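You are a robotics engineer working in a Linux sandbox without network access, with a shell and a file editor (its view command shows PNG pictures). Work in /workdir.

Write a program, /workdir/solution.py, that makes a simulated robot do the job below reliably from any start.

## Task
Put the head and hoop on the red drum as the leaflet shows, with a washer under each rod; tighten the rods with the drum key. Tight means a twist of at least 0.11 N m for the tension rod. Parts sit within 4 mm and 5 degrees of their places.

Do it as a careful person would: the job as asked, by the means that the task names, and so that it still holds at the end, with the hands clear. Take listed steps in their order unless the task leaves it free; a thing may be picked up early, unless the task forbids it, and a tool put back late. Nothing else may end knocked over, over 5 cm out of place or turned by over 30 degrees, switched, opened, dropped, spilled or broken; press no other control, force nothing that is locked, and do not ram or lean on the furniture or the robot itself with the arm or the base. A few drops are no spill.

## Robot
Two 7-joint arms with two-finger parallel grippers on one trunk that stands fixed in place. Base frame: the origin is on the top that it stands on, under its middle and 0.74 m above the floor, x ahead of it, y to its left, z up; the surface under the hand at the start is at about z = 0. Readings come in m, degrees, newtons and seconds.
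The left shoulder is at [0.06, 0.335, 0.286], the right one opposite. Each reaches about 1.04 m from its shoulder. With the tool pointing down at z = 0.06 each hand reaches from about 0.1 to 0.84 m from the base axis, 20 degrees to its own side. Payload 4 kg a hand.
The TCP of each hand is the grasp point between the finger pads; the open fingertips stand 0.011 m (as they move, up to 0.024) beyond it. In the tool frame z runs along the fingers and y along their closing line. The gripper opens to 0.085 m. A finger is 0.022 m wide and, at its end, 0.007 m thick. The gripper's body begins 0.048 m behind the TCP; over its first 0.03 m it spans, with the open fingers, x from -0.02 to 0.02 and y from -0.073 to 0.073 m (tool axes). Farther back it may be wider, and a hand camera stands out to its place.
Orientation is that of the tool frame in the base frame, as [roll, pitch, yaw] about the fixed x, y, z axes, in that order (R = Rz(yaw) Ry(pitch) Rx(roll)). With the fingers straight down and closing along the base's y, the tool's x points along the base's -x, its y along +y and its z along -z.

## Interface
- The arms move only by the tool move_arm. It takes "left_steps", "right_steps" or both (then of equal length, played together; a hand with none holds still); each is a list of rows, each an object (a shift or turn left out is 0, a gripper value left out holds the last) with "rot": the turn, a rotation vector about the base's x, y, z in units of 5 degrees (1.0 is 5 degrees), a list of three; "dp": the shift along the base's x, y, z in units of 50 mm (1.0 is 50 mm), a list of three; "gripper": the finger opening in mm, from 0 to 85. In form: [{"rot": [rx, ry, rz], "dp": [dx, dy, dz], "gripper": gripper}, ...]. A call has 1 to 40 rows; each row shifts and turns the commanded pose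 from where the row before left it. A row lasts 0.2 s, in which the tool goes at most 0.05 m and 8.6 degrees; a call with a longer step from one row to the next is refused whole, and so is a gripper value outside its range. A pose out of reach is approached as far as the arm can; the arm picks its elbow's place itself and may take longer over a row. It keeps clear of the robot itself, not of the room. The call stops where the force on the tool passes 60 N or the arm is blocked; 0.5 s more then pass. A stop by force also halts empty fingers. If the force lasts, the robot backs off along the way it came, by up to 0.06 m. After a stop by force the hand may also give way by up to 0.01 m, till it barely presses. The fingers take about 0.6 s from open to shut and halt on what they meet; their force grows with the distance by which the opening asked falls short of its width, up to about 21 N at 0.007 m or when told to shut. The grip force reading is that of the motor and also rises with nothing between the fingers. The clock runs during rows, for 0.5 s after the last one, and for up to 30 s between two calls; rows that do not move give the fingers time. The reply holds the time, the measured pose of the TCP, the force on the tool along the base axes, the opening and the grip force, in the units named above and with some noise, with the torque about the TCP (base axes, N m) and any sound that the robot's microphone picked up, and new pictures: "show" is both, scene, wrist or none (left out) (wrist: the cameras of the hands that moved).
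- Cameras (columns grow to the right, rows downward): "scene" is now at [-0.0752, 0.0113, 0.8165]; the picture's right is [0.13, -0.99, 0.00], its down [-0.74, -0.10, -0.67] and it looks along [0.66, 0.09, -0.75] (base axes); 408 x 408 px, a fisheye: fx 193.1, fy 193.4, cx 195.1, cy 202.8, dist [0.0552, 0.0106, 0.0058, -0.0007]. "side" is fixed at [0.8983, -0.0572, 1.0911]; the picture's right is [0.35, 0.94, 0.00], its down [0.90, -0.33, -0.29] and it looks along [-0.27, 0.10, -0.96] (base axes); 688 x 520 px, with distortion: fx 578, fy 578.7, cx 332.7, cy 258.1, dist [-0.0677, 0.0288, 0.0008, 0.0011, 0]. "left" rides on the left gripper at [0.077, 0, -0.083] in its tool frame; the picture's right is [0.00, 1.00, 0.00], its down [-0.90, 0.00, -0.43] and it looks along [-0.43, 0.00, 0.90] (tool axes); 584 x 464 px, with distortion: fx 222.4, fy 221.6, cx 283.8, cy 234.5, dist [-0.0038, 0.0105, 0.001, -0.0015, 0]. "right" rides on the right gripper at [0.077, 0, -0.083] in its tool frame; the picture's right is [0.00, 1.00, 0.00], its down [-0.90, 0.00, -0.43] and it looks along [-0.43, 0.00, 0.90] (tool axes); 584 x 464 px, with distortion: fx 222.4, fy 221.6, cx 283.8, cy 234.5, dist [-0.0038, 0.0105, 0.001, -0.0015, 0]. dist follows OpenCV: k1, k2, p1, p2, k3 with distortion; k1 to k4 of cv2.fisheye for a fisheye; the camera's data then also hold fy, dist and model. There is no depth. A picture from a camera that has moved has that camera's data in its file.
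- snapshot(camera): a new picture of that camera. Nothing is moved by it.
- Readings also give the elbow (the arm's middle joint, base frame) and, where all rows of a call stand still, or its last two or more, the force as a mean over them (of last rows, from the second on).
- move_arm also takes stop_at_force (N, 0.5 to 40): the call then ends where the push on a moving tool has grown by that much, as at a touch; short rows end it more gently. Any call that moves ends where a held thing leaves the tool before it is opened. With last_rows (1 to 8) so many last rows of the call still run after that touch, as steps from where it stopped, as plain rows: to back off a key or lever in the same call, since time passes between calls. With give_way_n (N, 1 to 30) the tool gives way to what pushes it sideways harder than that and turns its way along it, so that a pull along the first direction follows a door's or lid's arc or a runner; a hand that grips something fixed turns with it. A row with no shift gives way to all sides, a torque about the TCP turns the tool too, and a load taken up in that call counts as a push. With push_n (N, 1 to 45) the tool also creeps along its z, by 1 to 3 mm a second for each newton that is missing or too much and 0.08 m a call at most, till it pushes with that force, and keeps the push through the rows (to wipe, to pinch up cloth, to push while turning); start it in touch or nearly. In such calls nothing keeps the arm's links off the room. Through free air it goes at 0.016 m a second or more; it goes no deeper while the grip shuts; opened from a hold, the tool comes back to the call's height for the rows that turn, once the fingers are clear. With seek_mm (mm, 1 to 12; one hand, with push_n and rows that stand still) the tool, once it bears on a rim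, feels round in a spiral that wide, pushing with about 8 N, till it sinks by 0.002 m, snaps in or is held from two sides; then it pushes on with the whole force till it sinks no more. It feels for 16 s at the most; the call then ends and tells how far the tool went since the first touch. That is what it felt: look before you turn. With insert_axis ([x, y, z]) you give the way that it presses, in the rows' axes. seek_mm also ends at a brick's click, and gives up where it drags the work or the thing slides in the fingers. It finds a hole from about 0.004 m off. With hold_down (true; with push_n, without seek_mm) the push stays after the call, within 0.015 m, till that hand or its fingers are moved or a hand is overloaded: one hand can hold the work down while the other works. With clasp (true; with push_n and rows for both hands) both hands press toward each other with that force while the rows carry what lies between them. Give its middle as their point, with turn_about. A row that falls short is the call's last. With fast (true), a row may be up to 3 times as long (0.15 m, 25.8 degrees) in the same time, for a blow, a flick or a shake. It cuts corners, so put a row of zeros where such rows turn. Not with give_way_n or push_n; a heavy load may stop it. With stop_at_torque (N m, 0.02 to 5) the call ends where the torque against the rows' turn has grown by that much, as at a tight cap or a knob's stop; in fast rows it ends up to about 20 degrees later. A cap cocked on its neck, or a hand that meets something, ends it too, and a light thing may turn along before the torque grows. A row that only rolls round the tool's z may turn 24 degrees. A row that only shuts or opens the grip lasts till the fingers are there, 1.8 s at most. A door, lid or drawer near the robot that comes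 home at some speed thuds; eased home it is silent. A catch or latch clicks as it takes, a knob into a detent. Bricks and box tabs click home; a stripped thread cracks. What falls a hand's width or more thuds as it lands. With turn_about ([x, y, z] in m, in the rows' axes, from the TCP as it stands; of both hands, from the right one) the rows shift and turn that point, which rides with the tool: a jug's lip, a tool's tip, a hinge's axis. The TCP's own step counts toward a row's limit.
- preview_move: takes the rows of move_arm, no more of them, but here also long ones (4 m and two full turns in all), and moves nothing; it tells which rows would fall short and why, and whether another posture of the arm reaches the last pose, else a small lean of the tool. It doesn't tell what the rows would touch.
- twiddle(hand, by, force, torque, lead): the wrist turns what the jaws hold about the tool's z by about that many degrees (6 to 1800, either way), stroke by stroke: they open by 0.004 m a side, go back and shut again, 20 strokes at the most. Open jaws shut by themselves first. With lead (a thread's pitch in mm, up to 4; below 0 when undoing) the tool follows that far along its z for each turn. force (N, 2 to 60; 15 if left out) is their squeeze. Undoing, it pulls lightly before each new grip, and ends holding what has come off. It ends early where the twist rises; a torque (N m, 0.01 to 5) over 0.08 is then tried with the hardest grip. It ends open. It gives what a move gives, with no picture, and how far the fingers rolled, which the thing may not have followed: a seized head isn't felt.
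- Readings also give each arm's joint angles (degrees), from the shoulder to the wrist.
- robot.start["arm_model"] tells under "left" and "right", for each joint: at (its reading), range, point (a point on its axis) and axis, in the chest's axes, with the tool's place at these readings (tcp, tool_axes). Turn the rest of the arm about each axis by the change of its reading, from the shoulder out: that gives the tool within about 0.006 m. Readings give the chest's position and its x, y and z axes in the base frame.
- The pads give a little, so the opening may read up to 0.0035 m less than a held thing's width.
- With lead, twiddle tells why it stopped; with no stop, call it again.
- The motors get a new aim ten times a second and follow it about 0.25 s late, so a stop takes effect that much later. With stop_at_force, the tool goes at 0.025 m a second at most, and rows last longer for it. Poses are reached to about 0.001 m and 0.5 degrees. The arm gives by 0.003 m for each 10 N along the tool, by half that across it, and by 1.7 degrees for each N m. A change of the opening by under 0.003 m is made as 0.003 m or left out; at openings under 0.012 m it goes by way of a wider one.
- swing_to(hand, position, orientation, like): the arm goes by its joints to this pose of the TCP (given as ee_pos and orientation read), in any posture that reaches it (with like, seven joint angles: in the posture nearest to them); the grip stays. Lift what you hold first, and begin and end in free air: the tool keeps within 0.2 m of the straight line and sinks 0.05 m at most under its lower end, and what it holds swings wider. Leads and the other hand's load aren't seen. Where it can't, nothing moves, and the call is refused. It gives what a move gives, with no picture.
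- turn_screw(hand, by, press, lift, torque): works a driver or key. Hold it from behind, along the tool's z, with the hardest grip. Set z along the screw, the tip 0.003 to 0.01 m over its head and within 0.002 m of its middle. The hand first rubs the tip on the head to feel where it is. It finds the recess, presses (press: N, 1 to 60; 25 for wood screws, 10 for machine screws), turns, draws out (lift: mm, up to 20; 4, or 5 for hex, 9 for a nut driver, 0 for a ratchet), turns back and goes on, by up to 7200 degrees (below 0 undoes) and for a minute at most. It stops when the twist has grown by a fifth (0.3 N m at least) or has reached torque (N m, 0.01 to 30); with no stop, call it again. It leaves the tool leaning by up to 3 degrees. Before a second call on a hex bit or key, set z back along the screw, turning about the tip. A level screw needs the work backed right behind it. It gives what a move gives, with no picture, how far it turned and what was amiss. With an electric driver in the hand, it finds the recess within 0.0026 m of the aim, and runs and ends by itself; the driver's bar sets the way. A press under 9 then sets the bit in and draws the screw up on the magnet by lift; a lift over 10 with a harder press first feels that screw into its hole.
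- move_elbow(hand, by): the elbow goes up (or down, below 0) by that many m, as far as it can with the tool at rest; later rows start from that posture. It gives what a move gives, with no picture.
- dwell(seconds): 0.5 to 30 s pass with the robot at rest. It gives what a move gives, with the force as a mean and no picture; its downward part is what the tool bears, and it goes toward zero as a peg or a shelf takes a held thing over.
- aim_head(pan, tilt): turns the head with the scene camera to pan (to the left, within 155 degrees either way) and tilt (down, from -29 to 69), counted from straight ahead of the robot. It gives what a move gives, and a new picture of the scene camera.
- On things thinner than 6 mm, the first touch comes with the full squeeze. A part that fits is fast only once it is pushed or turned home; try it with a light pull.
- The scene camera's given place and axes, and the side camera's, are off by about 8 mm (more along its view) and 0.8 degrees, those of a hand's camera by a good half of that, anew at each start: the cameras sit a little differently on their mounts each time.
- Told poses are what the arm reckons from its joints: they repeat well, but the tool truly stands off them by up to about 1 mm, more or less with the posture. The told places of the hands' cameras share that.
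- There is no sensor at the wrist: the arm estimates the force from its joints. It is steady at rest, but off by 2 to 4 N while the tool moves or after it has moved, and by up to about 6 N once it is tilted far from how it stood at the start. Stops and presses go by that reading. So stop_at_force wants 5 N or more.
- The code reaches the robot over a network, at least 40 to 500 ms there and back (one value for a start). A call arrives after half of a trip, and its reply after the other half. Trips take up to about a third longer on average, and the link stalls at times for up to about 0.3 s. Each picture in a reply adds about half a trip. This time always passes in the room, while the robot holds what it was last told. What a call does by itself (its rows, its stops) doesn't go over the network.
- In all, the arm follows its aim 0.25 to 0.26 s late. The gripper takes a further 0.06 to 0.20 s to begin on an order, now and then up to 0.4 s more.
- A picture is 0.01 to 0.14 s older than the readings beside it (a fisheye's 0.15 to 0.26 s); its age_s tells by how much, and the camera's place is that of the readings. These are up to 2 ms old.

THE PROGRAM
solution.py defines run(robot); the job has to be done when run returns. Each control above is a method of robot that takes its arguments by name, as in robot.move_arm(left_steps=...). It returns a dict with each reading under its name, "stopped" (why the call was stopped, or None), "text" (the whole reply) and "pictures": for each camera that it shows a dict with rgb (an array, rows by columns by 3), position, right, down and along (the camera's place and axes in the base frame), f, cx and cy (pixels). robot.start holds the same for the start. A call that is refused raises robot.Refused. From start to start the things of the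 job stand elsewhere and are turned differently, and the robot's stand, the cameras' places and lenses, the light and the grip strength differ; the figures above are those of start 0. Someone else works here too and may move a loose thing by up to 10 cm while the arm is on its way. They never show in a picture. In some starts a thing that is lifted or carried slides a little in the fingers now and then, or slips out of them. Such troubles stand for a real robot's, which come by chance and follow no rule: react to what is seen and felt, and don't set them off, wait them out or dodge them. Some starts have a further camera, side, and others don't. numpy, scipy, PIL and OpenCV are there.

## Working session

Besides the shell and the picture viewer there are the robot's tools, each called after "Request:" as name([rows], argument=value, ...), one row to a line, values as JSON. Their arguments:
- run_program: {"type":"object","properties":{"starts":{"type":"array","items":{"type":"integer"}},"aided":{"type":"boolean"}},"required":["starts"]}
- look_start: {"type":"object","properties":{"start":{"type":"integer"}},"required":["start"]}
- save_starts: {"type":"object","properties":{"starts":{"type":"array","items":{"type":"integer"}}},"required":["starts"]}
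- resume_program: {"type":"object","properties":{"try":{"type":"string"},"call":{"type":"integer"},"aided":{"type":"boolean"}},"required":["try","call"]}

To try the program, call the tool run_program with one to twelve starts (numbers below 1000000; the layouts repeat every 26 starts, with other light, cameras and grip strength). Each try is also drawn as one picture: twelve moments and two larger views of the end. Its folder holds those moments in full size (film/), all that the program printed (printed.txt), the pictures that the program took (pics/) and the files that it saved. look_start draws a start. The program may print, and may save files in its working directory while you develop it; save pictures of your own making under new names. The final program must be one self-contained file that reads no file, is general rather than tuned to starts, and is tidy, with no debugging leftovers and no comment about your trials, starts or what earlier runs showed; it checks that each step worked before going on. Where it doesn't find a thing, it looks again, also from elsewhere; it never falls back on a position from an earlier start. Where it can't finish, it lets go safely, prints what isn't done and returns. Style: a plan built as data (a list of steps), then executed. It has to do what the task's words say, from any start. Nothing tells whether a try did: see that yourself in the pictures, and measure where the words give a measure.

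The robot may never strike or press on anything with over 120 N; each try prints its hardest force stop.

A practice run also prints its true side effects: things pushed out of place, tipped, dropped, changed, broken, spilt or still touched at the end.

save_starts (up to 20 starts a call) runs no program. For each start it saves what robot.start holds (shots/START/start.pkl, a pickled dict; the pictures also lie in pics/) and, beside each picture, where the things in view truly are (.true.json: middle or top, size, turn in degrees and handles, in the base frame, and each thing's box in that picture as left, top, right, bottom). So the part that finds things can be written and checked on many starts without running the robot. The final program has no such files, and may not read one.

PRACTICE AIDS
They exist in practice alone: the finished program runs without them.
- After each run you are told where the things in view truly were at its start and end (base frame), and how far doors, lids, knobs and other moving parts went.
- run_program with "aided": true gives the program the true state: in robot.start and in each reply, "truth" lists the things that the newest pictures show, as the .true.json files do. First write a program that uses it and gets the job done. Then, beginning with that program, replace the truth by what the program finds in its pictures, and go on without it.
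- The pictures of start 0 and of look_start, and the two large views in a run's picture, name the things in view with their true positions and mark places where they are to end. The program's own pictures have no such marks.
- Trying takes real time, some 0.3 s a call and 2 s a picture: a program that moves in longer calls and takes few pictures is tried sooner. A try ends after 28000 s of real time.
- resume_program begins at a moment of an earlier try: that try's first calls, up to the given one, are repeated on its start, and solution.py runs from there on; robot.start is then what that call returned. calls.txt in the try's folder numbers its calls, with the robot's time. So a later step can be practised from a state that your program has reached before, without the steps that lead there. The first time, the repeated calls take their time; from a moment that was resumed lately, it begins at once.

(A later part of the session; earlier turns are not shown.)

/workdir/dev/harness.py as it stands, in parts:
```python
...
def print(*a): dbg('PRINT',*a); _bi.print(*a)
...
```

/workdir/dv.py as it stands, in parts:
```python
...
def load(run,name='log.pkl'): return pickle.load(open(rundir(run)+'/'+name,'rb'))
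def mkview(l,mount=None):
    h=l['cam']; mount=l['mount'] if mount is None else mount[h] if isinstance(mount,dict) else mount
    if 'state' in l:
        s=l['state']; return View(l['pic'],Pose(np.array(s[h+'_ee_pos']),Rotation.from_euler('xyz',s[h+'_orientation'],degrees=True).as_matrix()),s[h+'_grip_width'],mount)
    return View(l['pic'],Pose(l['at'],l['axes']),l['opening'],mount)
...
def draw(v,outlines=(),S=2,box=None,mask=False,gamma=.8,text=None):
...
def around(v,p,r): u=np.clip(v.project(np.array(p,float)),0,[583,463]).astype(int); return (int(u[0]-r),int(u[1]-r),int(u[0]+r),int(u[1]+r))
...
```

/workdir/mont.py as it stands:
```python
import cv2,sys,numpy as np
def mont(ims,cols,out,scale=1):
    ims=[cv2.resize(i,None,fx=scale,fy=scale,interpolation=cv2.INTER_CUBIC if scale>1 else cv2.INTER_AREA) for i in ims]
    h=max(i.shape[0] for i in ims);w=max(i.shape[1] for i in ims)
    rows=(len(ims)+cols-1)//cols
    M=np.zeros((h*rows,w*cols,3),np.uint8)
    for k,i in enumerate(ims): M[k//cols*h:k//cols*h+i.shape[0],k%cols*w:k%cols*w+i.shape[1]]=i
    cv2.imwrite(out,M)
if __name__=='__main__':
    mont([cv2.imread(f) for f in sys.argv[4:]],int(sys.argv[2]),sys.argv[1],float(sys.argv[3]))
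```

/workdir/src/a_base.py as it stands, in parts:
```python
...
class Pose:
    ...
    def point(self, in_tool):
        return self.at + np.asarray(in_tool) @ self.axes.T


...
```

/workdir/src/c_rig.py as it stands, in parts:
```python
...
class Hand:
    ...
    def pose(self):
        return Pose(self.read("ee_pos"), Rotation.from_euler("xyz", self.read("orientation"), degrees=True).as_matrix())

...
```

```bash
cd /workdir; cat src/c_rig.py src/d_find.py
```

```text
# ---------------------------------------------------------------- room and arms

def gripper_points(opening):
    """Points on the hull of a gripper and its camera, in the tool's axes."""
    half, tip = opening / 2, fingertip(opening)
    profile = [(0.011, half, tip), (0.011, half + 0.007, tip), (0.011, half, tip - 0.012),
               (0.011, half + 0.008, tip - 0.012), (0.011, half, tip - 0.024), (0.0135, half + 0.012, tip - 0.024),
               (0.0135, half + 0.018, tip - 0.038), (0.0195, half + 0.004, tip - 0.042),
               (0.0195, half + 0.004, tip - 0.056), (0.0195, half / 2 + 0.04, -0.042),
               (0.02, 0.0, -0.048), (0.02, 0.015, -0.048), (0.02, 0.03, -0.048), (0.02, 0.073, -0.06),
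               (0.038, 0.0, -0.078), (0.032, 0.03, -0.078), (0.02, 0.073, -0.078),
               (0.045, 0.0, -0.14), (0.032, 0.032, -0.14)]
    hull = [(x * s, y * side, z) for x, y, z in profile for s in (1, 0, -1) for side in (1, -1)]
    camera = [(x, y, z) for x, z in ((0.058, -0.09), (0.096, -0.072), (0.107, -0.095)) for y in (-0.022, 0, 0.022)]
    return np.array(hull + camera)


def from_post(points, centre, radius, top):
    """Distance of points from an upright cylinder; below 0 inside it."""
    out, up = np.linalg.norm(points[..., :2] - centre[:2], axis=-1) - radius, points[..., 2] - top
    return np.hypot(np.maximum(out, 0), np.maximum(up, 0)) + np.minimum(np.maximum(out, up), 0)


def from_box(points, centre, axes, half):
    beyond = abs((points - centre) @ axes) - half
    return np.linalg.norm(np.maximum(beyond, 0), axis=-1) + np.minimum(beyond.max(-1), 0)


def between(start, end, step, step_turn, extra_turn=0.0):
    """Poses from `start` to `end`; the turn about the vertical may go the long way round."""
    (side0, lean0), (side1, lean1) = side_and_lean(start.axes), side_and_lean(end.axes)
    swing = wrap(side1 - side0) + extra_turn
    count = int(np.ceil(max(norm(end.at - start.at) / step, np.hypot(swing, 1.3 * norm(lean1 - lean0)) / step_turn, 1)))
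    return [Pose(start.at + (end.at - start.at) * u, turn(lean0 + (lean1 - lean0) * u) @ tool_axes(side0 + swing * u))
            for u in np.arange(1, count + 1) / count]


def row(shift=(0.0, 0.0, 0.0), spin=(0.0, 0.0, 0.0)):
    return {"dp": [float(x) / 0.05 for x in shift], "rot": [float(x) / 5 for x in spin]}


class Rig:
    """The robot, with its newest readings."""

    def __init__(self, robot):
        self.robot, self.readings = robot, robot.start
        self.left, self.right = self.hands = [Hand(self, name) for name in ("left", "right")]

    def call(self, control, **arguments):
        try:
            self.readings = getattr(self.robot, control)(**arguments)
        except self.robot.Refused as refusal:
            raise Trouble(f"the robot refused a move ({refusal})") from refusal
        for hand in self.hands:
            hand.check_aim()
        return self.readings["stopped"]

    def play(self, paths, opening=None, **options):
        """Take each hand through its poses, in step; tell why it stopped early, if it did."""
        count = max(map(len, paths.values()))
        for first in range(0, count, 40):
            steps = {}
            for hand, poses in paths.items():
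                poses = [hand.aim] + (poses + poses[-1:] * count)[first:min(first + 40, count)]
                rows = [row(b.at - a.at, rotvec(b.axes @ a.axes.T)) for a, b in zip(poses, poses[1:])]
                if opening is not None:
                    rows[0]["gripper"] = 1000 * opening
                steps[hand.name + "_steps"], hand.aim = rows, poses[-1]
            stopped = self.call("move_arm", **steps, **options)
            if stopped:
                for hand in paths:
                    hand.aim = hand.pose
                return stopped
        return None

    def move(self, goals, step=0.04, opening=None, **options):
        paths = {hand: between(hand.aim, goal, step, 8.0) for hand, goal in goals.items()}
        return self.play(paths, opening, **options)


class Hand:
    """One arm with its gripper and camera."""

    def __init__(self, rig, name):
        self.rig, self.name, self.outward = rig, name, 1 if name == "left" else -1
        model, chest = rig.readings["arm_model"][name], np.array(rig.readings["chest position"])
        self.zero, self.limits = np.array(model["at"]), np.array(model["range"])[:, 1]
        self.pivots, self.hinges = np.array(model["point"]) + chest, np.array(model["axis"])
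        self.hinges /= np.linalg.norm(self.hinges, axis=1, keepdims=True)
        self.home = Pose(np.array(model["tcp"]) + chest, Rotation.from_matrix(np.array(model["tool_axes"]).T).as_matrix())
        self.shoulder = self.pivots[1]
        self.mount = np.zeros(6)
        self.aim = self.pose

    def read(self, what):
        return np.array(self.rig.readings[f"{self.name}_{what}"], float)

    @property
    def pose(self):
        return Pose(self.read("ee_pos"), Rotation.from_euler("xyz", self.read("orientation"), degrees=True).as_matrix())

    @property
    def opening(self):
        return float(self.read("grip_width"))

    def check_aim(self):
        """Rows count from the commanded pose, which the robot resets where the arm fell short of it."""
        pose = self.pose
        if norm(pose.at - self.aim.at) > 0.005 or norm(rotvec(pose.axes @ self.aim.axes.T)) > 2.5:
            self.aim = pose

    def spare_reach(self, pose):
        return REACH - norm(pose.at - WRIST * pose.axes[:, 2] - self.shoulder)

    def within_reach(self, pose):
        """The pose, drawn level toward the shoulder as far as needed."""
        wrist = pose.at - WRIST * pose.axes[:, 2] - self.shoulder
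        excess = norm(wrist[:2]) - np.sqrt(max(REACH ** 2 - wrist[2] ** 2, 0.0))
        return pose.shifted(-max(excess, 0.0) * heading(bearing(wrist)))

    def wrist_angles(self, poses):
        """The last joint's angle at each pose of a path, foreseen from the arm's model."""
        q, angles = self.read("joint angles"), []
        for pose in poses:
            for _ in range(3):
                spin, shift, pivots, hinges = np.eye(3), np.zeros(3), [], []
                for pivot, hinge, joint in zip(self.pivots, self.hinges, turn(self.hinges * (q - self.zero)[:, None])):
                    pivots.append(spin @ pivot + shift)
                    hinges.append(spin @ hinge)
                    shift, spin = shift + spin @ (pivot - joint @ pivot), spin @ joint
                at, hinges = spin @ self.home.at + shift, np.array(hinges)
                error = np.r_[pose.at - at, 0.3 * np.radians(rotvec(pose.axes @ (spin @ self.home.axes).T))]
                jacobian = np.vstack([np.cross(hinges, at - pivots).T, 0.3 * hinges.T])
                q = q + np.degrees(jacobian.T @ np.linalg.solve(jacobian @ jacobian.T + 1e-4 * np.eye(6), error))
                q[3] = max(q[3], 3.0)
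            angles.append(q[6])
        return np.array(angles)

    def route(self, goal, height=0.0, then=()):
        """Up to `height`, across, and down to the goal, turning the way that the wrist allows."""
        start = self.aim
        rise, over = (pose.shifted(max(height - pose.at[2], 0.0) * UP) for pose in (start, goal))
        up = between(start, rise, 0.03, 8.0) + [rise] if rise.at[2] > start.at[2] + 0.001 else []
        down = [over] + between(over, goal, 0.025, 8.0) if over.at[2] > goal.at[2] + 0.001 else []
        ways = [[self.within_reach(pose) for pose in up + between(rise, over, 0.04, 8.0, extra) + down]
                for extra in (0.0, 360.0, -360.0) if abs(wrap(goal.side - start.side) + extra) < 365]
        return min(ways, key=lambda way: len(way) + 10 * max(abs(self.wrist_angles(way + list(then))).max(), 176))

    def travel(self, goal, height=0.0, opening=None, then=()):
        way = self.route(goal, height, then)
        stopped = self.rig.play({self: way + way[-1:] * 2}, opening)
        if stopped:
            raise Trouble(f"the {self.name} hand was stopped on its way ({stopped})")

    def move(self, goal, step=0.04, opening=None, **options):
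        return self.rig.move({self: goal}, step, opening, **options)

    def rise(self, by, step=0.01, **options):
        return self.move(self.within_reach(self.aim.shifted(by * UP)), step, **options)

    def settle(self, goal, within=0.0004):
        """Close in on a pose by the readings; a small hop each time frees the joints."""
        for _ in range(5):
            error = goal.at - self.pose.at
            if norm(error[:2]) < within and abs(error[2]) < 0.001:
                break
            aim = Pose(self.aim.at + (error if norm(error) > 0.002 else 0.7 * error), goal.axes)
            hop = aim.shifted(0.002 * UP)
            self.rig.play({self: between(self.aim, hop, 0.01, 4.0) + [hop, aim]})

    def feel(self, goal, force=6.0, step=0.002):
        """Go gently toward a pose; tell whether something was touched."""
        return bool(self.move(goal, step, stop_at_force=force))

    def grip(self, opening):
        self.rig.play({self: [self.aim]}, opening)
        return self.opening

    def look(self):
        picture = self.rig.robot.snapshot(camera=self.name)["pictures"][self.name]
        return View(picture, self.pose, self.opening, self.mount)

    def look_from(self, pose, height=CRUISE, opening=None):
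        self.travel(pose, height, opening)
        return self.look()

    def park(self):
        goal = Pose(np.array([0.45, 0.42 * self.outward, 0.28]), tool_axes(0.0))
        if norm(self.aim.at - goal.at) > 0.01:
            self.travel(goal, CRUISE)


# ---------------------------------------------------------------- finding the large things

RING = arc(HEAD_RING, 0.0, 120)
HEAD = np.vstack([arc(HEAD_RADIUS, 0.0, 40), arc(HEAD_RADIUS, 0.008, 40)])
SHELL = np.vstack([arc(*edge, 72) for edge in SHELL_RIM])
HOOP = np.vstack([arc(*edge) for edge in (HOOP_LIP, HOOP_INNER_TOP, HOOP_INNER_FOOT)])
LUG = np.vstack([arc(radius, LUG_TOP, count, centre=(LUG_CIRCLE, 0.0)) for radius, count in ((LUG_RADIUS, 24), (LUG_MOUTH, 16))])
EAR = np.vstack([arc(EAR_HOLE, EAR_TOP, 20, centre=(LUG_CIRCLE, 0.0)),
                 arc(EAR_ROUND, EAR_TOP, 14, -60, 60, (LUG_CIRCLE, 0.0)),
                 *(segment((0.1280, 0.0087 * s, EAR_TOP), (0.1130, 0.0180 * s, EAR_TOP), 10) for s in (1, -1))])
LEAFLET = np.vstack([segment(a, b, 24) for a, b in zip(LEAFLET_FACE, np.roll(LEAFLET_FACE, 1, 0))])
RACK = np.vstack([*(segment((x, -0.015, RACK_TOP), (x, KEY_SLOT + 0.015, RACK_TOP), 30) for x in (-RACK_HALF, RACK_HALF)),
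                  *(segment((-RACK_HALF, y, RACK_TOP), (RACK_HALF, y, RACK_TOP), 8) for y in RACK_ENDS),
                  *(arc(WASHER_RADIUS, RACK_TOP + WASHER_TALL, 12, centre=(0.0, k * RACK_PITCH)) for k in range(4))])
WORKPLACE = (0.52, 0.0), (0.26, 0.52)


@dataclass
class Spot:
    """Where a thing stands: the middle of its foot, its turn, and its tilt as a level rotation vector."""
    at: np.ndarray
    yaw: float = 0.0
    tilt: tuple = (0.0, 0.0)

    def put(self, outline):
        return placed(outline, self.at, self.yaw, self.tilt)


def ring_points(view, guess, reach):
    """The head's printed ring in one view: its middle, and the pixels found on it with their normals."""
    grey = view.log.mean(2)
    darker = np.clip(cv2.GaussianBlur(grey, (0, 0), 3.0) - cv2.GaussianBlur(grey, (0, 0), 1.0), -0.03, 0.03)
    origins = np.vstack([grid(guess, reach, 0.0015, guess[2] + lift) for lift in np.arange(-3, 4) * 0.004])
    centre = origins[sample(darker * view.open_sight, view.project(RING[::3, :3] + origins[:, None])).sum(1).argmax()]
    for width in (6.0, 2.5):
        pixels, normals, good = view.dark_line(placed(RING, centre), width)
        if good.sum() < 50:
            return None

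        def misses(middle):
            return ((view.project(RING[:, :3] + middle) - pixels) * normals).sum(1)[good]
        centre = least_squares(misses, centre, loss="cauchy", f_scale=width / 10, x_scale=1e-3).x
    seen = view.sees(placed(RING, centre)[:, :3]).sum()
    good[good] = abs(misses(centre)) < 0.4
    if good.sum() < max(50, 0.7 * seen):
        return None
    return centre, pixels[good], normals[good], RING[good, :3]


def find_ring(view, guess, reach=0.012):
    found = ring_points(view, guess, reach)
    return None if found is None else found[0]


def solve_mount(views, ring):
    """How the camera really sits on its hand, from views of the ring; also the ring's middle."""
    seen = [(view, *found) for view in views if (found := ring_points(view, ring, 0.025))]
    if len(seen) < len(views) - 1:
        raise Trouble("the ring on the head was not seen")

    def misses(values):
        parts = [values[:3] / 0.02, values[3:6] / 0.04]
        for view, _, pixels, normals, points in seen:
            view.remount(values[:6])
            parts.append(((view.project(points + level(values[6:], ring[2])) - pixels) * normals).sum(1))
        return np.concatenate(parts)
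    result = least_squares(misses, np.r_[np.zeros(6), ring[:2]], loss="soft_l1", f_scale=0.3, x_scale=1e-3)
    if np.sqrt(np.mean(result.fun ** 2)) > 0.45:
        raise Trouble("the views of the ring disagree")
    return result.x[:6], level(result.x[6:], ring[2])


def find_round(views, outline, origins, accept, least):
    """The best place for a round outline that `accept(view, place)` agrees with."""
    found = []
    for origin in search(views, outline[::3], origins, 2.0, 6):
        shift, match = fit(views, lambda values, view: placed(outline, origin + level(values)), (0, 0), (0.002, 0.002))
        place = origin + level(shift)
        seen = max(view.sees(outline[:, :3] + place).mean() for view in views)
        if match > least and seen > 0.6 and any(accept(view, place) for view in views):
            found.append((match, place))
    return max(found, key=lambda pair: pair[0])[1] if found else None


def find_head(view, z, region=WORKPLACE):
    """The middle of the ring on a head whose foot is at about this height."""
    def has_ring(view, place):
        return find_ring(view, place + HEAD_TALL * UP) is not None
    place = find_round([view], HEAD, grid(*region, 0.004, z), has_ring, 0.1)
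    return None if place is None else find_ring(view, place + HEAD_TALL * UP)


def find_shell(views, region=WORKPLACE):
    def wooden(view, place):
        rim = arc(SHELL_RADIUS - 0.004, SHELL_TOP - 0.001)[:, :3] + place
        red, _, blue = view.colours(rim[view.sees(rim)]).T
        return len(red) > 30 and np.mean(red > 1.15 * blue) > 0.8
    return find_round(views, SHELL, grid(*region, 0.004), wooden, 0.3)


def find_turn(views, spot, outline, discs, yaws):
    """The turn, among `yaws`, at which four like outlines round a centre meet edges; also the match."""
    four = np.vstack([placed(outline, np.zeros(3), 90 * k) for k in range(4)])

    def model(values, view):
        return unhidden(placed(four, spot.at, values[0], spot.tilt), view, spot.at, discs)
    scores = [sum(view.edges(model([yaw], view), 1.0).sum() for view in views) for yaw in yaws]
    (yaw,), match = fit(views, model, [yaws[int(np.argmax(scores))]], [0.4], (0.7,))
    return yaw, match


def find_lugs(views, centre, discs=((SHELL_RADIUS, SHELL_TOP - 0.003),), yaws=np.arange(0, 90, 0.5)):
    yaw, match = find_turn(views, Spot(level(centre)), LUG, discs, yaws)
    return yaw if match > 0.2 else None


def fit_hoop(views, guess, blurs=(1.5, 0.7)):
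    """A hoop's place and tilt, from near a guess; also the match."""
    values, match = fit(views, lambda values, view: placed(HOOP, values[:3], 0.0, values[3:]),
                        np.r_[guess.at, guess.tilt], (0.001, 0.001, 0.001, 0.5, 0.5), blurs)
    return Spot(values[:3], guess.yaw, tuple(values[3:])), match


def find_ears(views, hoop, yaws=np.arange(0, 90, 0.5)):
    yaw, match = find_turn(views, hoop, EAR, [(HOOP_LIP[0], hoop.at[2] + HOOP_LIP[1])], yaws)
    return yaw if match > 0.2 else None


def find_hoop(views, away_from, region=WORKPLACE):
    """The middle of a hoop that lies on the table."""
    origins = grid(*region, 0.004)
    origins = origins[np.linalg.norm(origins[:, :2] - away_from[:2], axis=1) > 0.19]
    return find_round(views, HOOP, origins, lambda view, place: True, 0.3)


def find_straight(views, outline, region, yaws, step, least):
    """Place and turn of a thing with straight edges that stands on the table."""
    def model(values, view):
        return placed(outline, level(values), values[2])
    tries = [fit(views, model, np.r_[origin[:2], yaw], (0.002, 0.002, 0.5), (2.5, 1.0))
             for yaw in yaws for origin in search(views, placed(outline[::2], np.zeros(3), yaw), grid(*region, step), 3.0, 2)]
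    values, match = max(tries, key=lambda pair: sum(view.edges(model(pair[0], view), 1.0).sum() for view in views))
    return Spot(level(values), values[2]) if match > least else None


def find_leaflet(views):
    return find_straight(views, LEAFLET, ((0.32, 0.0), (0.16, 0.26)), np.arange(-21, 22, 3), 0.008, 0.3)


def find_rack(views):
    """The rack, by the place of its first washer."""
    return find_straight(views, RACK, ((0.62, -0.16), (0.16, 0.16)), np.arange(-8, 9, 2), 0.004, 0.3)
```

```bash
cd /workdir; cat src/e_job.py src/f_clasp.py; cat dev/harness.py dev/s2.py dv.py
```

```text
# ---------------------------------------------------------------- what is known of the workplace

class Job:
    """The robot and what it has found out so far."""

    def __init__(self, robot):
        self.rig = Rig(robot)
        self.left, self.right = self.rig.hands
        self.leaflet = self.rack = self.drum = self.head = self.hoop = self.stand = None
        self.drum_shape = [(SHELL_RADIUS, SHELL_TOP)]
        self.lug_top = LUG_TOP

    @property
    def ring(self):
        """Middle of the ring on the head, once the head is on the shell."""
        return level(self.drum.at, HEAD_SEAT + HEAD_TALL)

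    def station(self, index):
        """Heading of a lug from the drum's middle."""
        return self.drum.yaw + 90 * index

    def lug(self, index, z=0.0):
        return level(self.drum.at, z) + LUG_CIRCLE * heading(self.station(index))

    def slot(self, along):
        """A place on the rack's middle line, measured from the first washer."""
        return self.rack.at + along * heading(self.rack.yaw + 90)

    def clearance(self, points, drum=True, rack=True):
        """The least distance of these points from the things that must not be bumped."""
        face = self.leaflet.put(np.hstack([LEAFLET_FACE, LEAFLET_FACE]))[:, :3]
        width, slope = face[1] - face[0], face[3] - face[0]
        axes = np.array([width / norm(width), slope / norm(slope), np.cross(width, slope) / norm(np.cross(width, slope))]).T
        gaps = [from_box(points, face.mean(0), axes, np.array([norm(width), norm(slope), 0.0]) / 2)]
        if drum:
            gaps += [from_post(points, self.drum.at, radius, top) for radius, top in self.drum_shape]
            gaps += [from_post(points, self.lug(k), EAR_ROUND, self.lug_top) for k in range(4)]
        if rack:
            gaps += [from_post(points, self.slot(along), RACK_HALF + 0.004, RACK_TOP + (0.04 if along > 0.14 else 0.008))
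                     for along in np.arange(*RACK_ENDS, 0.015)]
        return float(np.min(gaps))

    def alone(self, hand):
        """This hand, with the other one out of its way."""
        for other in self.rig.hands:
            if other is not hand:
                other.park()
        return hand

    def nearest(self, pose):
        return max(self.rig.hands, key=lambda hand: hand.spare_reach(pose))


def seek(hand, stations, finder, what):
    """Look from one station after another until the finder has a result."""
    views = []
    for pose in stations:
        views.append(hand.look_from(pose, min(pose.at[2], 0.3), WIDE_OPEN))
        found = finder(views[-2:])
        if found is not None:
            return found
    raise Trouble(f"{what} was not found")


def overviews(hand, first_y):
    """High viewpoints over the workplace, beginning near a given side of it."""
    ys = sorted((-0.22, 0.0, 0.22), key=lambda y: abs(y - first_y))
    return [viewpoint((x, y, z), side * -hand.outward) for x, z, side in ((0.46, 0.44, 20), (0.42, 0.46, 75))
            for y in ys if y * hand.outward > -0.1]


def above(centre, hand, z, count=3):
    """Viewpoints straight over a round thing, with the fingers on different sides."""
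    away = bearing(centre - hand.shoulder)
    return [viewpoint(level(centre, z) - 0.015 * heading(away + a), away + a) for a in (35, -45, 0)[:count]]


def calibrate(hand, ring):
    """Measure how the camera sits on its hand by turning it over the head's ring; give the ring's middle."""
    away = bearing(ring - hand.shoulder)
    stations = [(100, 0.10, 0.0), (0, 0.10, 0.0), (-100, 0.10, 0.0), (-100, 0.045, 0.0), (0, 0.045, 0.0),
                (0, 0.07, -0.06), (100, 0.045, 0.0), (100, 0.07, -0.06), (100, 0.07, 0.03)]
    views = [hand.look_from(Pose(ring + up * UP + out * heading(away + a), tool_axes(away + a)), CRUISE if k == 0 else 0.0, WIDE_OPEN)
             for k, (a, up, out) in enumerate(stations)]
    hand.mount, ring = solve_mount(views, ring)
    return ring


def locate_head(job):
    def on_stand(views):
        return find_head(views[-1], HEAD_ON_STAND)
    job.stand = level(seek(job.alone(job.right), overviews(job.right, -0.22), on_stand, "the head"))


def measure_right_camera(job):
    job.stand = level(calibrate(job.alone(job.right), job.stand + (HEAD_ON_STAND + HEAD_TALL) * UP))
    job.head = Spot(job.stand + HEAD_ON_STAND * UP)


def locate_furnishings(job):
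    hand = job.alone(job.right)
    stations = [viewpoint(eye, side) for eye, side in (((0.42, -0.16, 0.46), 80), ((0.42, 0.10, 0.46), 70),
                                                       ((0.50, 0.0, 0.44), 20), ((0.38, -0.05, 0.46), 100))]

    def both(views):
        found = (find_leaflet(views), find_rack(views), find_shell(views)) if len(views) > 1 else (None,)
        return None if any(thing is None for thing in found) else found
    job.leaflet, job.rack, shell = seek(hand, stations, both, "the leaflet, the rack or the shell")
    job.drum = Spot(shell)


def locate_shell(job):
    """The bare shell and its lugs, from straight above; if it is no longer there, look for it."""
    hand = job.alone(job.right)
    for _ in range(3):
        views = [hand.look_from(pose, CRUISE, WIDE_OPEN) for pose in above(job.drum.at, hand, 0.335, 2)]
        centre = find_shell(views, (job.drum.at, 0.016))
        yaw = None if centre is None else find_lugs(views, centre)
        if yaw is not None:
            job.drum = Spot(centre, yaw)
            return
        job.drum = Spot(seek(hand, overviews(hand, 0.0), find_shell, "the shell"))
    raise Trouble("the shell's lugs were not found")


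# ---------------------------------------------------------------- head and hoop, carried between both hands

CLASP_OPENING, CLASP_LEAN, CLASP_FORCE = 0.040, 15.0, 12.0
CLASP_TOUCH = np.array([FINGER_HALF, 0.0, fingertip(CLASP_OPENING) - 0.0065])


@dataclass
class Rim:
    """The edge by which a round part is clasped: its radius, its height over the foot, and the part's height."""
    radius: float
    z: float
    tall: float


HEAD_RIM, HOOP_RIM = Rim(HEAD_RADIUS, 0.0, 0.018), Rim(*HOOP_LIP, 0.030)


def clasp_poses(job, rim, foot, azimuth, gap=0.0):
    """Each hand with the edges of its two fingers against the rim, the left one at this heading."""
    out = np.sqrt(rim.radius ** 2 - (CLASP_OPENING / 2) ** 2) + gap
    return {hand: pose_with(CLASP_TOUCH, foot + rim.z * UP + out * heading(a), tool_axes(a + 180, CLASP_LEAN, a))
            for hand, a in ((job.left, azimuth), (job.right, azimuth + 180))}


def choose_clasp(job, rim, foot, high, spins):
    """The heading to take a part by and the turn to give it, for the most room and reach."""
    hull = gripper_points(CLASP_OPENING)

    def room(at, azimuth, placing):
        poses = clasp_poses(job, rim, at, azimuth, 0.008)
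        gaps = [job.clearance(pose.point(hull), drum=not placing) for pose in poses.values()]
        reach = [hand.spare_reach(pose.shifted((high - at[2]) * UP)) + 0.02 for hand, pose in poses.items()]
        return min(*gaps, *reach, 0.03) - 0.00004 * abs(azimuth - (bearing(at) + 90))
    seat = level(job.drum.at, HEAD_SEAT)
    options = [(min(room(foot, a, False), room(seat, a + spin, True)) - 0.00002 * abs(spin), a, spin)
               for a in range(20, 165, 5) for spin in spins if 40 <= a + spin <= 150]
    margin, azimuth, spin = max(options)
    return (azimuth, spin) if margin > 0.0 else None


class Clasp:
    """A round part squeezed between the two hands."""

    def __init__(self, job, rim, foot, azimuth):
        self.job, self.rig, self.rim, self.foot, self.azimuth = job, job.rig, rim, foot, azimuth

    def poses(self, gap, lift=0.0):
        return clasp_poses(self.job, self.rim, self.foot + lift * UP, self.azimuth, gap)

    def hover(self):
        poses = self.poses(0.006, self.rim.tall - self.rim.z + 0.025)
        for hand in sorted(poses, key=lambda hand: -hand.outward * self.foot[1]):
            hand.travel(poses[hand], CRUISE if norm(hand.aim.at - poses[hand].at) > 0.03 else 0.0, CLASP_OPENING)

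    def close(self):
        if self.rig.move(self.poses(0.006), 0.005, stop_at_force=8):
            raise Trouble("a hand met something beside the part")
        gap = -0.001
        while True:
            self.rig.move(self.poses(gap), 0.003)
            lack = CLASP_FORCE - self.squeeze()
            if lack < 1.5:
                return
            gap -= min(lack / 6000, 0.0015)
            if gap < -0.009:
                raise Trouble("the hands found nothing between them")

    def squeeze(self):
        self.rig.call("dwell", seconds=0.5)
        return float((self.job.left.read("contact_force") - self.job.right.read("contact_force")) @ heading(self.azimuth)) / 2

    def where(self):
        """The middle of the part's foot: the four fingers centre the part between them."""
        return np.mean([hand.pose.point(CLASP_TOUCH) for hand in self.rig.hands], 0) - self.rim.z * UP

    def carry(self, shift, spin=0.0, tilt=(0.0, 0.0), step=0.012, **options):
        """Shift the part, and turn it about the middle of its foot."""
        pivot, swing = self.where(), np.array([tilt[0], tilt[1], spin])
        count = int(np.ceil(max(norm(shift) / step, norm(swing) / 2.5, 2)))
        shares = np.r_[0.3, np.ones(count - 1), 0.3].cumsum() / (count - 0.4)
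        paths = {hand: [Pose(pivot + u * shift + turn(u * swing) @ (hand.aim.at - pivot), turn(u * swing) @ hand.aim.axes)
                        for u in [*shares, 1.0, 1.0]] for hand in self.rig.hands}
        self.azimuth += spin
        return self.rig.play(paths, **options)

    def carry_to(self, foot, spin=0.0, step=0.012):
        stopped = self.carry(foot - self.where(), spin, step=step)
        if stopped:
            raise Trouble(f"the hands were stopped while carrying ({stopped})")
        if self.squeeze() < 0.4 * CLASP_FORCE:
            raise Trouble("the part slipped from the hands")

    def open(self):
        self.rig.move({hand: hand.aim.shifted(0.011 * heading(self.azimuth + 90 - 90 * hand.outward))
                       for hand in self.rig.hands}, 0.003)
        self.rig.move({hand: hand.aim.shifted(0.045 * UP) for hand in self.rig.hands}, 0.015)
        self.rig.call("dwell", seconds=0.5)


def fit_head(job):
    high = SHELL_TOP + 0.022
    choice = choose_clasp(job, HEAD_RIM, job.head.at, high, (0, -15, -30, -45, 15, 30))
    if choice is None:
        raise Trouble("there is no room to take the head")
    azimuth, spin = choice
    clasp = Clasp(job, HEAD_RIM, job.head.at, azimuth)
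    clasp.hover()
    ring = find_ring(job.right.look(), job.head.at + HEAD_TALL * UP)
    if ring is None:
        raise Trouble("the head is no longer on its stand")
    clasp.foot = level(ring, job.head.at[2])
    clasp.close()
    clasp.carry_to(level(clasp.where(), high), step=0.008)
    clasp.carry_to(level(job.drum.at, high), spin)
    clasp.carry_to(level(job.drum.at, SHELL_TOP + 0.008), step=0.006)
    clasp.carry(level(job.drum.at, HEAD_SEAT + 0.001) - clasp.where(), step=0.002, stop_at_force=10)
    clasp.open()
    ring = find_ring(job.right.look(), job.ring)
    if ring is None or norm(level(ring - job.ring)) > 0.003 or abs(ring[2] - job.ring[2]) > 0.003:
        raise Trouble("the head does not sit on the shell")
    job.drum_shape.append((HEAD_RADIUS, HEAD_SEAT + 0.008))


def measure_left_camera(job):
    calibrate(job.alone(job.left), job.ring)


def locate_hoop(job):
    hand = job.alone(job.left)
    for _ in range(3):
        centre = seek(hand, overviews(hand, 0.22), lambda views: find_hoop(views[-1:], job.drum.at), "the hoop")
        views = [hand.look_from(pose, CRUISE) for pose in above(centre, hand, 0.27, 2)]
        centre = find_hoop(views, job.drum.at, (centre, 0.012))
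        yaw = None if centre is None else find_ears(views, Spot(centre))
        if yaw is not None:
            job.hoop = Spot(centre, yaw)
            return
    raise Trouble("the hoop's ears were not found")


def hoop_over_ring(job, guess):
    """The hoop as both cameras see it, each measuring against the head's ring; None if it is not there."""
    spots = []
    for hand in job.rig.hands:
        view = hand.look()
        ring, (hoop, match) = find_ring(view, job.ring), fit_hoop([view], guess, (3.0, 1.5, 0.7))
        if ring is not None and match > 0.45:
            spots.append(np.r_[hoop.at - ring + job.ring, hoop.tilt])
    return Spot(np.mean(spots, 0)[:3], guess.yaw, tuple(np.mean(spots, 0)[3:])) if spots else None


def fit_hoop_on(job):
    high, low = HEAD_SEAT + HEAD_TALL + 0.016, HEAD_SEAT + HEAD_TALL + 0.005
    choice = choose_clasp(job, HOOP_RIM, job.hoop.at, high, wrap(job.drum.yaw - job.hoop.yaw, 90) + np.array([-90, 0, 90]))
    if choice is None:
        raise Trouble("there is no room to take the hoop")
    azimuth, spin = choice
    clasp = Clasp(job, HOOP_RIM, job.hoop.at, azimuth)
    clasp.hover()
    hoop, match = fit_hoop([hand.look() for hand in job.rig.hands], job.hoop)
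    if match < 0.4 or norm(hoop.at - job.hoop.at) > 0.004:
        raise Trouble("the hoop is no longer where it was")
    clasp.foot = level(hoop.at)
    clasp.close()
    clasp.carry_to(level(clasp.where(), high), step=0.008)
    clasp.carry_to(level(job.drum.at, high), spin)
    for attempt in range(6):
        hoop = hoop_over_ring(job, Spot(clasp.where()))
        if hoop is None:
            raise Trouble("the hoop slipped from the hands")
        shift = level(job.drum.at, low) - hoop.at
        if norm(shift[:2]) < 0.0005 and abs(shift[2]) < 0.002 and norm(hoop.tilt) < 0.4 or attempt == 5:
            break
        clasp.carry(shift, tilt=-np.array(hoop.tilt), step=0.005)
    clasp.carry((HOOP_SEAT + 0.0015 - hoop.at[2]) * UP, step=0.002, stop_at_force=14)
    clasp.open()
    job.hoop = hoop_over_ring(job, Spot(level(job.drum.at, HOOP_SEAT), job.drum.yaw))
    if job.hoop is None:
        raise Trouble("the hoop does not lie on the head")
    job.drum_shape += [(0.112, HOOP_SEAT + EAR_TOP), (HOOP_LIP[0], HOOP_SEAT + HOOP_RIM.tall)]
    job.lug_top = HOOP_SEAT + EAR_TOP


# ================= development harness (never part of the final program)
import pickle as _pk, os as _os, time as _time, traceback as _tb, builtins as _bi
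_OUT=open('out.txt','w'); _VIEWS=[]; _TAG=['']; _N=[0]; _ROBOT=[None]; _TRUTH=[None]
def dbg(*a):
    _OUT.write(' '.join(str(x) for x in a)+'\n'); _OUT.flush()
def print(*a): dbg('PRINT',*a); _bi.print(*a)
mm=lambda x:np.round(np.array(x)*1000,1).tolist()
class _Proxy:
    def __init__(s,r): s._r=r; s.start=r.start; s.Refused=r.Refused
    def __getattr__(s,n):
        f=getattr(s._r,n)
        def g(**k):
            _N[0]+=1
            r=f(**k)
            if r.get('truth') is not None: _TRUTH[0]=r['truth']
            if n!='snapshot':
                hs=[h for h in('left','right') if h+'_steps' in k or k.get('hand')==h or n=='dwell']
                ex=[l for l in r['text'].split('\n') if not l.startswith(('time','left_','right_','chest','head pan','left joints','right joints'))]
                dbg(f"  #{_N[0]} t={r['time']} {n if n!='move_arm' else len(k.get('left_steps') or k.get('right_steps'))}",*[f"{h[0]} {mm(r[h+'_ee_pos'])} {r[h+'_orientation']} F{r[h+'_contact_force']} Tz{r[h+'_ft_torque'][2]} w{r[h+'_grip_width']*1000:.1f} q7={r[h+'_joint angles'][6]}" for h in hs],('>> '+' | '.join(e[:110] for e in ex)) if ex else '')
            return r
        return g
_look0=Hand.look
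def _look(self):
    v=_look0(self)
    _VIEWS.append(dict(tag=_TAG[0],n=_N[0],cam=self.name,pic=v.picture,at=v.pose.at,axes=v.pose.axes,opening=v.opening,mount=self.mount.copy(),truth=_TRUTH[0]))
    dbg(f'  #{_N[0]} view {len(_VIEWS)-1} {self.name}')
    return v
Hand.look=_look
def _save(): _pk.dump(_VIEWS,open('log.pkl','wb'))
def true(name): return [t for t in (_TRUTH[0] or []) if t['name']==name]
def _tr(names=('drum shell','drum head','drum hoop')):
    T=_ROBOT[0].snapshot(camera='scene').get('truth') or []
    dbg('   TRUE',*[f"{t['name'][5:]} {t['centre']} y{t['yaw']} t{t['tilt']};" for t in T if t['name'] in names])
def _trace(name):
    f=globals()[name]
    def g(*a,**k):
        r=f(*a,**k); dbg('   =',name,_fmt(r)); return r
    globals()[name]=g
def _fmt(r):
    if isinstance(r,Spot): return f'Spot({mm(r.at)},{r.yaw:.2f},{np.round(r.tilt,2).tolist()})'
    if isinstance(r,tuple): return '('+', '.join(_fmt(x) for x in r)+')'
    if isinstance(r,np.ndarray): return str(mm(r))
    if isinstance(r,float): return f'{r:.4g}'
    return str(r)
for _n in ('find_ring','find_shell','find_turn','fit_hoop','find_hoop','find_leaflet','find_rack','solve_mount','choose_clasp','hoop_over_ring'): _trace(_n)
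def _dump(job,index):
    rig=job.rig; robot=rig.robot; rig.robot=None; rd=rig.readings; rig.readings={k:v for k,v in rd.items() if k!='pictures'}
    import copyreg
    try: _pk.dump(_flat(job),open(f'state_{index:02d}_{_N[0]}.pkl','wb'))
    finally: rig.robot=robot; rig.readings=rd
def _flat(o):
    if isinstance(o,Hand): return ('Hand',o.name)
    if isinstance(o,Job): return dict(job={k:_flat(v) for k,v in vars(o).items() if k not in('rig','left','right')},hands={h.name:{k:_flat(v) for k,v in vars(h).items() if k!='rig'} for h in o.rig.hands})
    if hasattr(o,'__dataclass_fields__'): return ('DC',type(o).__name__,{k:_flat(v) for k,v in vars(o).items()})
    if isinstance(o,list): return [_flat(x) for x in o]
    if isinstance(o,dict): return {k:_flat(v) for k,v in o.items()}
    return o
def _unflat(o,job):
    if isinstance(o,tuple) and o and isinstance(o[0],str) and o[0]=='Hand': return getattr(job,o[1])
    if isinstance(o,tuple) and o and isinstance(o[0],str) and o[0]=='DC': return globals()[o[1]](**{k:_unflat(v,job) for k,v in o[2].items()})
    if isinstance(o,list): return [_unflat(x,job) for x in o]
    if isinstance(o,dict): return {k:_unflat(v,job) for k,v in o.items()}
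    return o
def _restore(robot,path):
    import glob as _g
    path=_g.glob(path)[0]; st=_pk.load(open(path,'rb')); _N[0]=int(path[:-4].split('_')[-1])
    s0=_pk.load(open('/workdir/shots/0/start.pkl','rb')); robot.start=dict(robot.start); robot.start.setdefault('arm_model',s0['arm_model'])
    job=Job(robot)
    for k,v in st['job'].items(): setattr(job,k,_unflat(v,job))
    for h in job.rig.hands:
        for k,v in st['hands'][h.name].items(): setattr(h,k,_unflat(v,job))
    return job
_open0=Clasp.open; _carry0=Clasp.carry
def _carry(s,*a,**k):
    r=_carry0(s,*a,**k); dbg('   where',mm(s.where())); _tr(); return r
Clasp.carry=_carry
def run(robot):
    robot=_ROBOT[0]=_Proxy(robot); job=Job(robot)
    try:
        for i,f in enumerate([locate_head,measure_right_camera,locate_furnishings,locate_shell,fit_head,measure_left_camera,locate_hoop,fit_hoop_on]):
            _TAG[0]=f.__name__; dbg('STEP',i,f.__name__); f(job); _tr(); _dump(job,i)
    except Exception: dbg(_tb.format_exc())
    _save()
# offline helpers
import glob,pickle,time,numpy as np,cv2
from mont import mont
for f in sorted(glob.glob('/workdir/src/[a-y]_*.py')): exec(compile(open(f).read(),f,'exec'))
def rundir(run): return sorted(glob.glob(f'/workdir/runs/{run}*'))[0]
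def load(run,name='log.pkl'): return pickle.load(open(rundir(run)+'/'+name,'rb'))
def mkview(l,mount=None):
    h=l['cam']; mount=l['mount'] if mount is None else mount[h] if isinstance(mount,dict) else mount
    if 'state' in l:
        s=l['state']; return View(l['pic'],Pose(np.array(s[h+'_ee_pos']),Rotation.from_euler('xyz',s[h+'_orientation'],degrees=True).as_matrix()),s[h+'_grip_width'],mount)
    return View(l['pic'],Pose(l['at'],l['axes']),l['opening'],mount)
_x=np.load('/workdir/cal0.npy'); M0={'right':_x[:6],'left':_x[6:12]}
def draw(v,outlines=(),S=2,box=None,mask=False,gamma=.8,text=None):
    im=(255*(v.rgb[...,::-1]/255)**gamma).astype(np.uint8)
    if mask: im[v.open_sight<.5]=im[v.open_sight<.5]//2+np.array([0,60,0],np.uint8)
    x0,y0,x1,y1=box or (0,0,im.shape[1],im.shape[0])
    im=cv2.copyMakeBorder(im,200,200,200,200,cv2.BORDER_CONSTANT)[y0+200:y1+200,x0+200:x1+200]
    im=cv2.resize(im,None,fx=S,fy=S,interpolation=cv2.INTER_CUBIC if S>=1 else cv2.INTER_AREA)
    for k,o in enumerate(outlines):
        for u in v.project(o[:,:3]): cv2.circle(im,tuple(np.round(((u-[x0,y0]+.5)*S-.5)*16).astype(int).tolist()),16 if S>2.5 else 10,[(0,255,0),(0,0,255),(0,255,255),(255,255,0)][k%4],-1,cv2.LINE_AA,4)
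    if text: cv2.putText(im,str(text),(3,14),0,.45,(0,255,255),1)
    return im
def around(v,p,r): u=np.clip(v.project(np.array(p,float)),0,[583,463]).astype(int); return (int(u[0]-r),int(u[1]-r),int(u[0]+r),int(u[1]+r))
mm=lambda x:np.round(np.array(x)*1000,2).tolist()
def tru(l,name): return [t for t in l['truth'] if t['name']==name]
```

```bash
cd /workdir; python3 -c "
from dv import *
for r in ('011','012','013','014','015','016','018'):
    try: L=load(r)
    except Exception as e: print(r,e); continue
    print(r,[(i,l.get('tag'),l['cam']) for i,l in enumerate(L) if l['cam'] in('left','right')][-14:])
"; cat mont.py; cat shots/0/pics/*side*.true.json | python3 -c "
import sys,json
d=json.load(sys.stdin)
for t in (d if isinstance(d,list) else d['things']): print({k:v for k,v in t.items() if k!='box'})"; ls runs
```

```text
011 [(0, '', 'left'), (1, '', 'right'), (2, '', 'left'), (3, '', 'right'), (4, 'ear-55', 'right'), (5, 'eartop-55', 'right'), (6, 'ear35', 'right'), (7, 'eartop35', 'right'), (8, 'ear-145', 'right'), (9, 'eartop-145', 'right')]
012 [(0, 'w_above', 'right'), (1, 'w_near', 'right'), (2, 'w_at', 'right'), (3, 'w_held', 'right'), (4, 'w_up', 'right'), (5, 'e_above', 'right'), (6, 'e_near', 'right')]
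013 [(0, 'w_down', 'right'), (1, 'w_open', 'right'), (2, 'w_done', 'right'), (3, 'r_above', 'right'), (4, 'r_near', 'right'), (5, 'r_at', 'right'), (6, 'r_held', 'right'), (7, 'r_up', 'right'), (8, 'e_above', 'right'), (9, 'e_near', 'right'), (10, 'r_half', 'right'), (11, 'r_down', 'right')]
014 [(0, 'r_open', 'right'), (1, 'r_done', 'right'), (2, 'e_near', 'left'), (3, 'k_above', 'left'), (4, 'k_at', 'left'), (5, 'k_held', 'left'), (6, 'k_up', 'left'), (7, 'k_over', 'left'), (8, 'k_near', 'left')]
015 [(0, 'k_at', 'left'), (1, 'k_held', 'left'), (2, 'k_up', 'left'), (3, 'k_over', 'left'), (4, 'k_near', 'left'), (5, 'k_turned', 'left')]
016 [(0, 'on', 'left')]
018 []
import cv2,sys,numpy as np
def mont(ims,cols,out,scale=1):
    ims=[cv2.resize(i,None,fx=scale,fy=scale,interpolation=cv2.INTER_CUBIC if scale>1 else cv2.INTER_AREA) for i in ims]
    h=max(i.shape[0] for i in ims);w=max(i.shape[1] for i in ims)
    rows=(len(ims)+cols-1)//cols
    M=np.zeros((h*rows,w*cols,3),np.uint8)
    for k,i in enumerate(ims): M[k//cols*h:k//cols*h+i.shape[0],k%cols*w:k%cols*w+i.shape[1]]=i
    cv2.imwrite(out,M)
if __name__=='__main__':
    mont([cv2.imread(f) for f in sys.argv[4:]],int(sys.argv[2]),sys.argv[1],float(sys.argv[3]))
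{'name': 'drum shell', 'centre': [0.511, -0.05, 0.05], 'size': [0.198, 0.198, 0.1], 'yaw': 80.0, 'tilt': 0, 'foot_top_z': [0.0, 0.1]}
{'name': 'drum head', 'centre': [0.56, -0.295, 0.069], 'size': [0.216, 0.216, 0.018], 'yaw': 90.0, 'tilt': 0, 'foot_top_z': [0.06, 0.078]}
{'name': 'drum hoop', 'centre': [0.556, 0.313, 0.015], 'size': [0.224, 0.224, 0.03], 'yaw': -84.0, 'tilt': 0, 'foot_top_z': [0.0, 0.03]}
{'name': 'sleeved washer', 'centre': [0.694, -0.17, 0.033], 'size': [0.014, 0.014, 0.011], 'yaw': 90.0, 'tilt': 0, 'foot_top_z': [0.027, 0.038]}
{'name': 'sleeved washer', 'centre': [0.694, -0.132, 0.033], 'size': [0.014, 0.014, 0.011], 'yaw': 90.0, 'tilt': 0, 'foot_top_z': [0.027, 0.038]}
{'name': 'sleeved washer', 'centre': [0.694, -0.094, 0.033], 'size': [0.014, 0.014, 0.011], 'yaw': 90.0, 'tilt': 0, 'foot_top_z': [0.027, 0.038]}
{'name': 'sleeved washer', 'centre': [0.694, -0.056, 0.033], 'size': [0.014, 0.014, 0.011], 'yaw': 90.0, 'tilt': 0, 'foot_top_z': [0.027, 0.038]}
{'name': 'tension rod', 'centre': [0.694, -0.018, 0.03], 'size': [0.011, 0.011, 0.06], 'yaw': 90.0, 'tilt': 0, 'foot_top_z': [0.0, 0.06]}
{'name': 'tension rod', 'centre': [0.694, 0.02, 0.03], 'size': [0.011, 0.011, 0.06], 'yaw': 90.0, 'tilt': 0, 'foot_top_z': [0.0, 0.06]}
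{'name': 'tension rod', 'centre': [0.694, 0.058, 0.03], 'size': [0.011, 0.011, 0.06], 'yaw': 90.0, 'tilt': 0, 'foot_top_z': [0.0, 0.06]}
{'name': 'tension rod', 'centre': [0.694, 0.096, 0.03], 'size': [0.011, 0.011, 0.06], 'yaw': 90.0, 'tilt': 0, 'foot_top_z': [0.0, 0.06]}
{'name': 'leaflet', 'centre': [0.224, 0.027, 0.133], 'size': [0.42, 0.193, 0.265], 'yaw': 100.0, 'tilt': 0, 'foot_top_z': [0.0, 0.265]}
{'name': 'drum key', 'centre': [0.694, 0.145, 0.05], 'size': [0.046, 0.012, 0.04], 'yaw': -180.0, 'tilt': 0, 'foot_top_z': [0.03, 0.07]}
002_start1
004_start0
005_start0
006_start0
007_start0
008_start0
009_start0
010_start0
011_start0
012_start0
013_start0
014_start0
015_start0
016_start0
017_start0
018_start0
019_start1
019_start2
019_start3
019_start4
019_start5
019_start6
020_start2
021_start2
```

View /workdir/start0/pics/000_side.png

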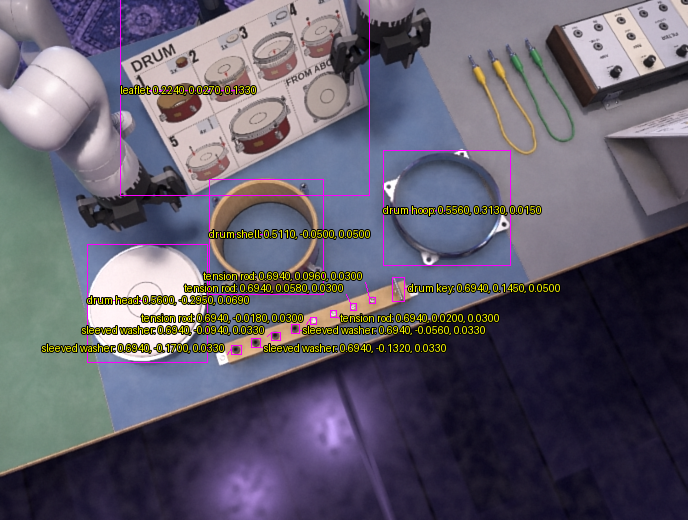

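```bash
cd /workdir; python3 -c "
from dv import *
ims=[]
def add(run,i,p,r=60):
    l=load(run)[i]; v=mkview(l,M0)
    ims.append(draw(v,[],3,around(v,p if p is not None else v.pose.point([0,0,.02]),r),text=f'{run}.{i} {l[\"tag\"]} z{v.pose.at[2]:.3f}'))
add('012',0,(.694,-.17,.038)); add('012',1,(.694,-.17,.038)); add('012',2,(.694,-.17,.038)); add('012',4,None)
add('012',5,None); add('012',6,None); add('013',0,None); add('013',2,None)
add('013',3,(.694,-.018,.055)); add('013',4,(.694,-.018,.055)); add('013',5,(.694,-.018,.055)); add('013',7,None)
mont(ims,4,'v/a.png')
ims=[]
add('013',8,None,80);add('013',9,None,80);add('013',10,None,80);add('014',1,None,80)
add('014',3,(.694,.145,.05),80);add('015',0,None,80);add('015',2,None,80);add('015',4,None,80)
mont(ims,4,'v/b.png',.8)
"
```

```text
(no output)
```

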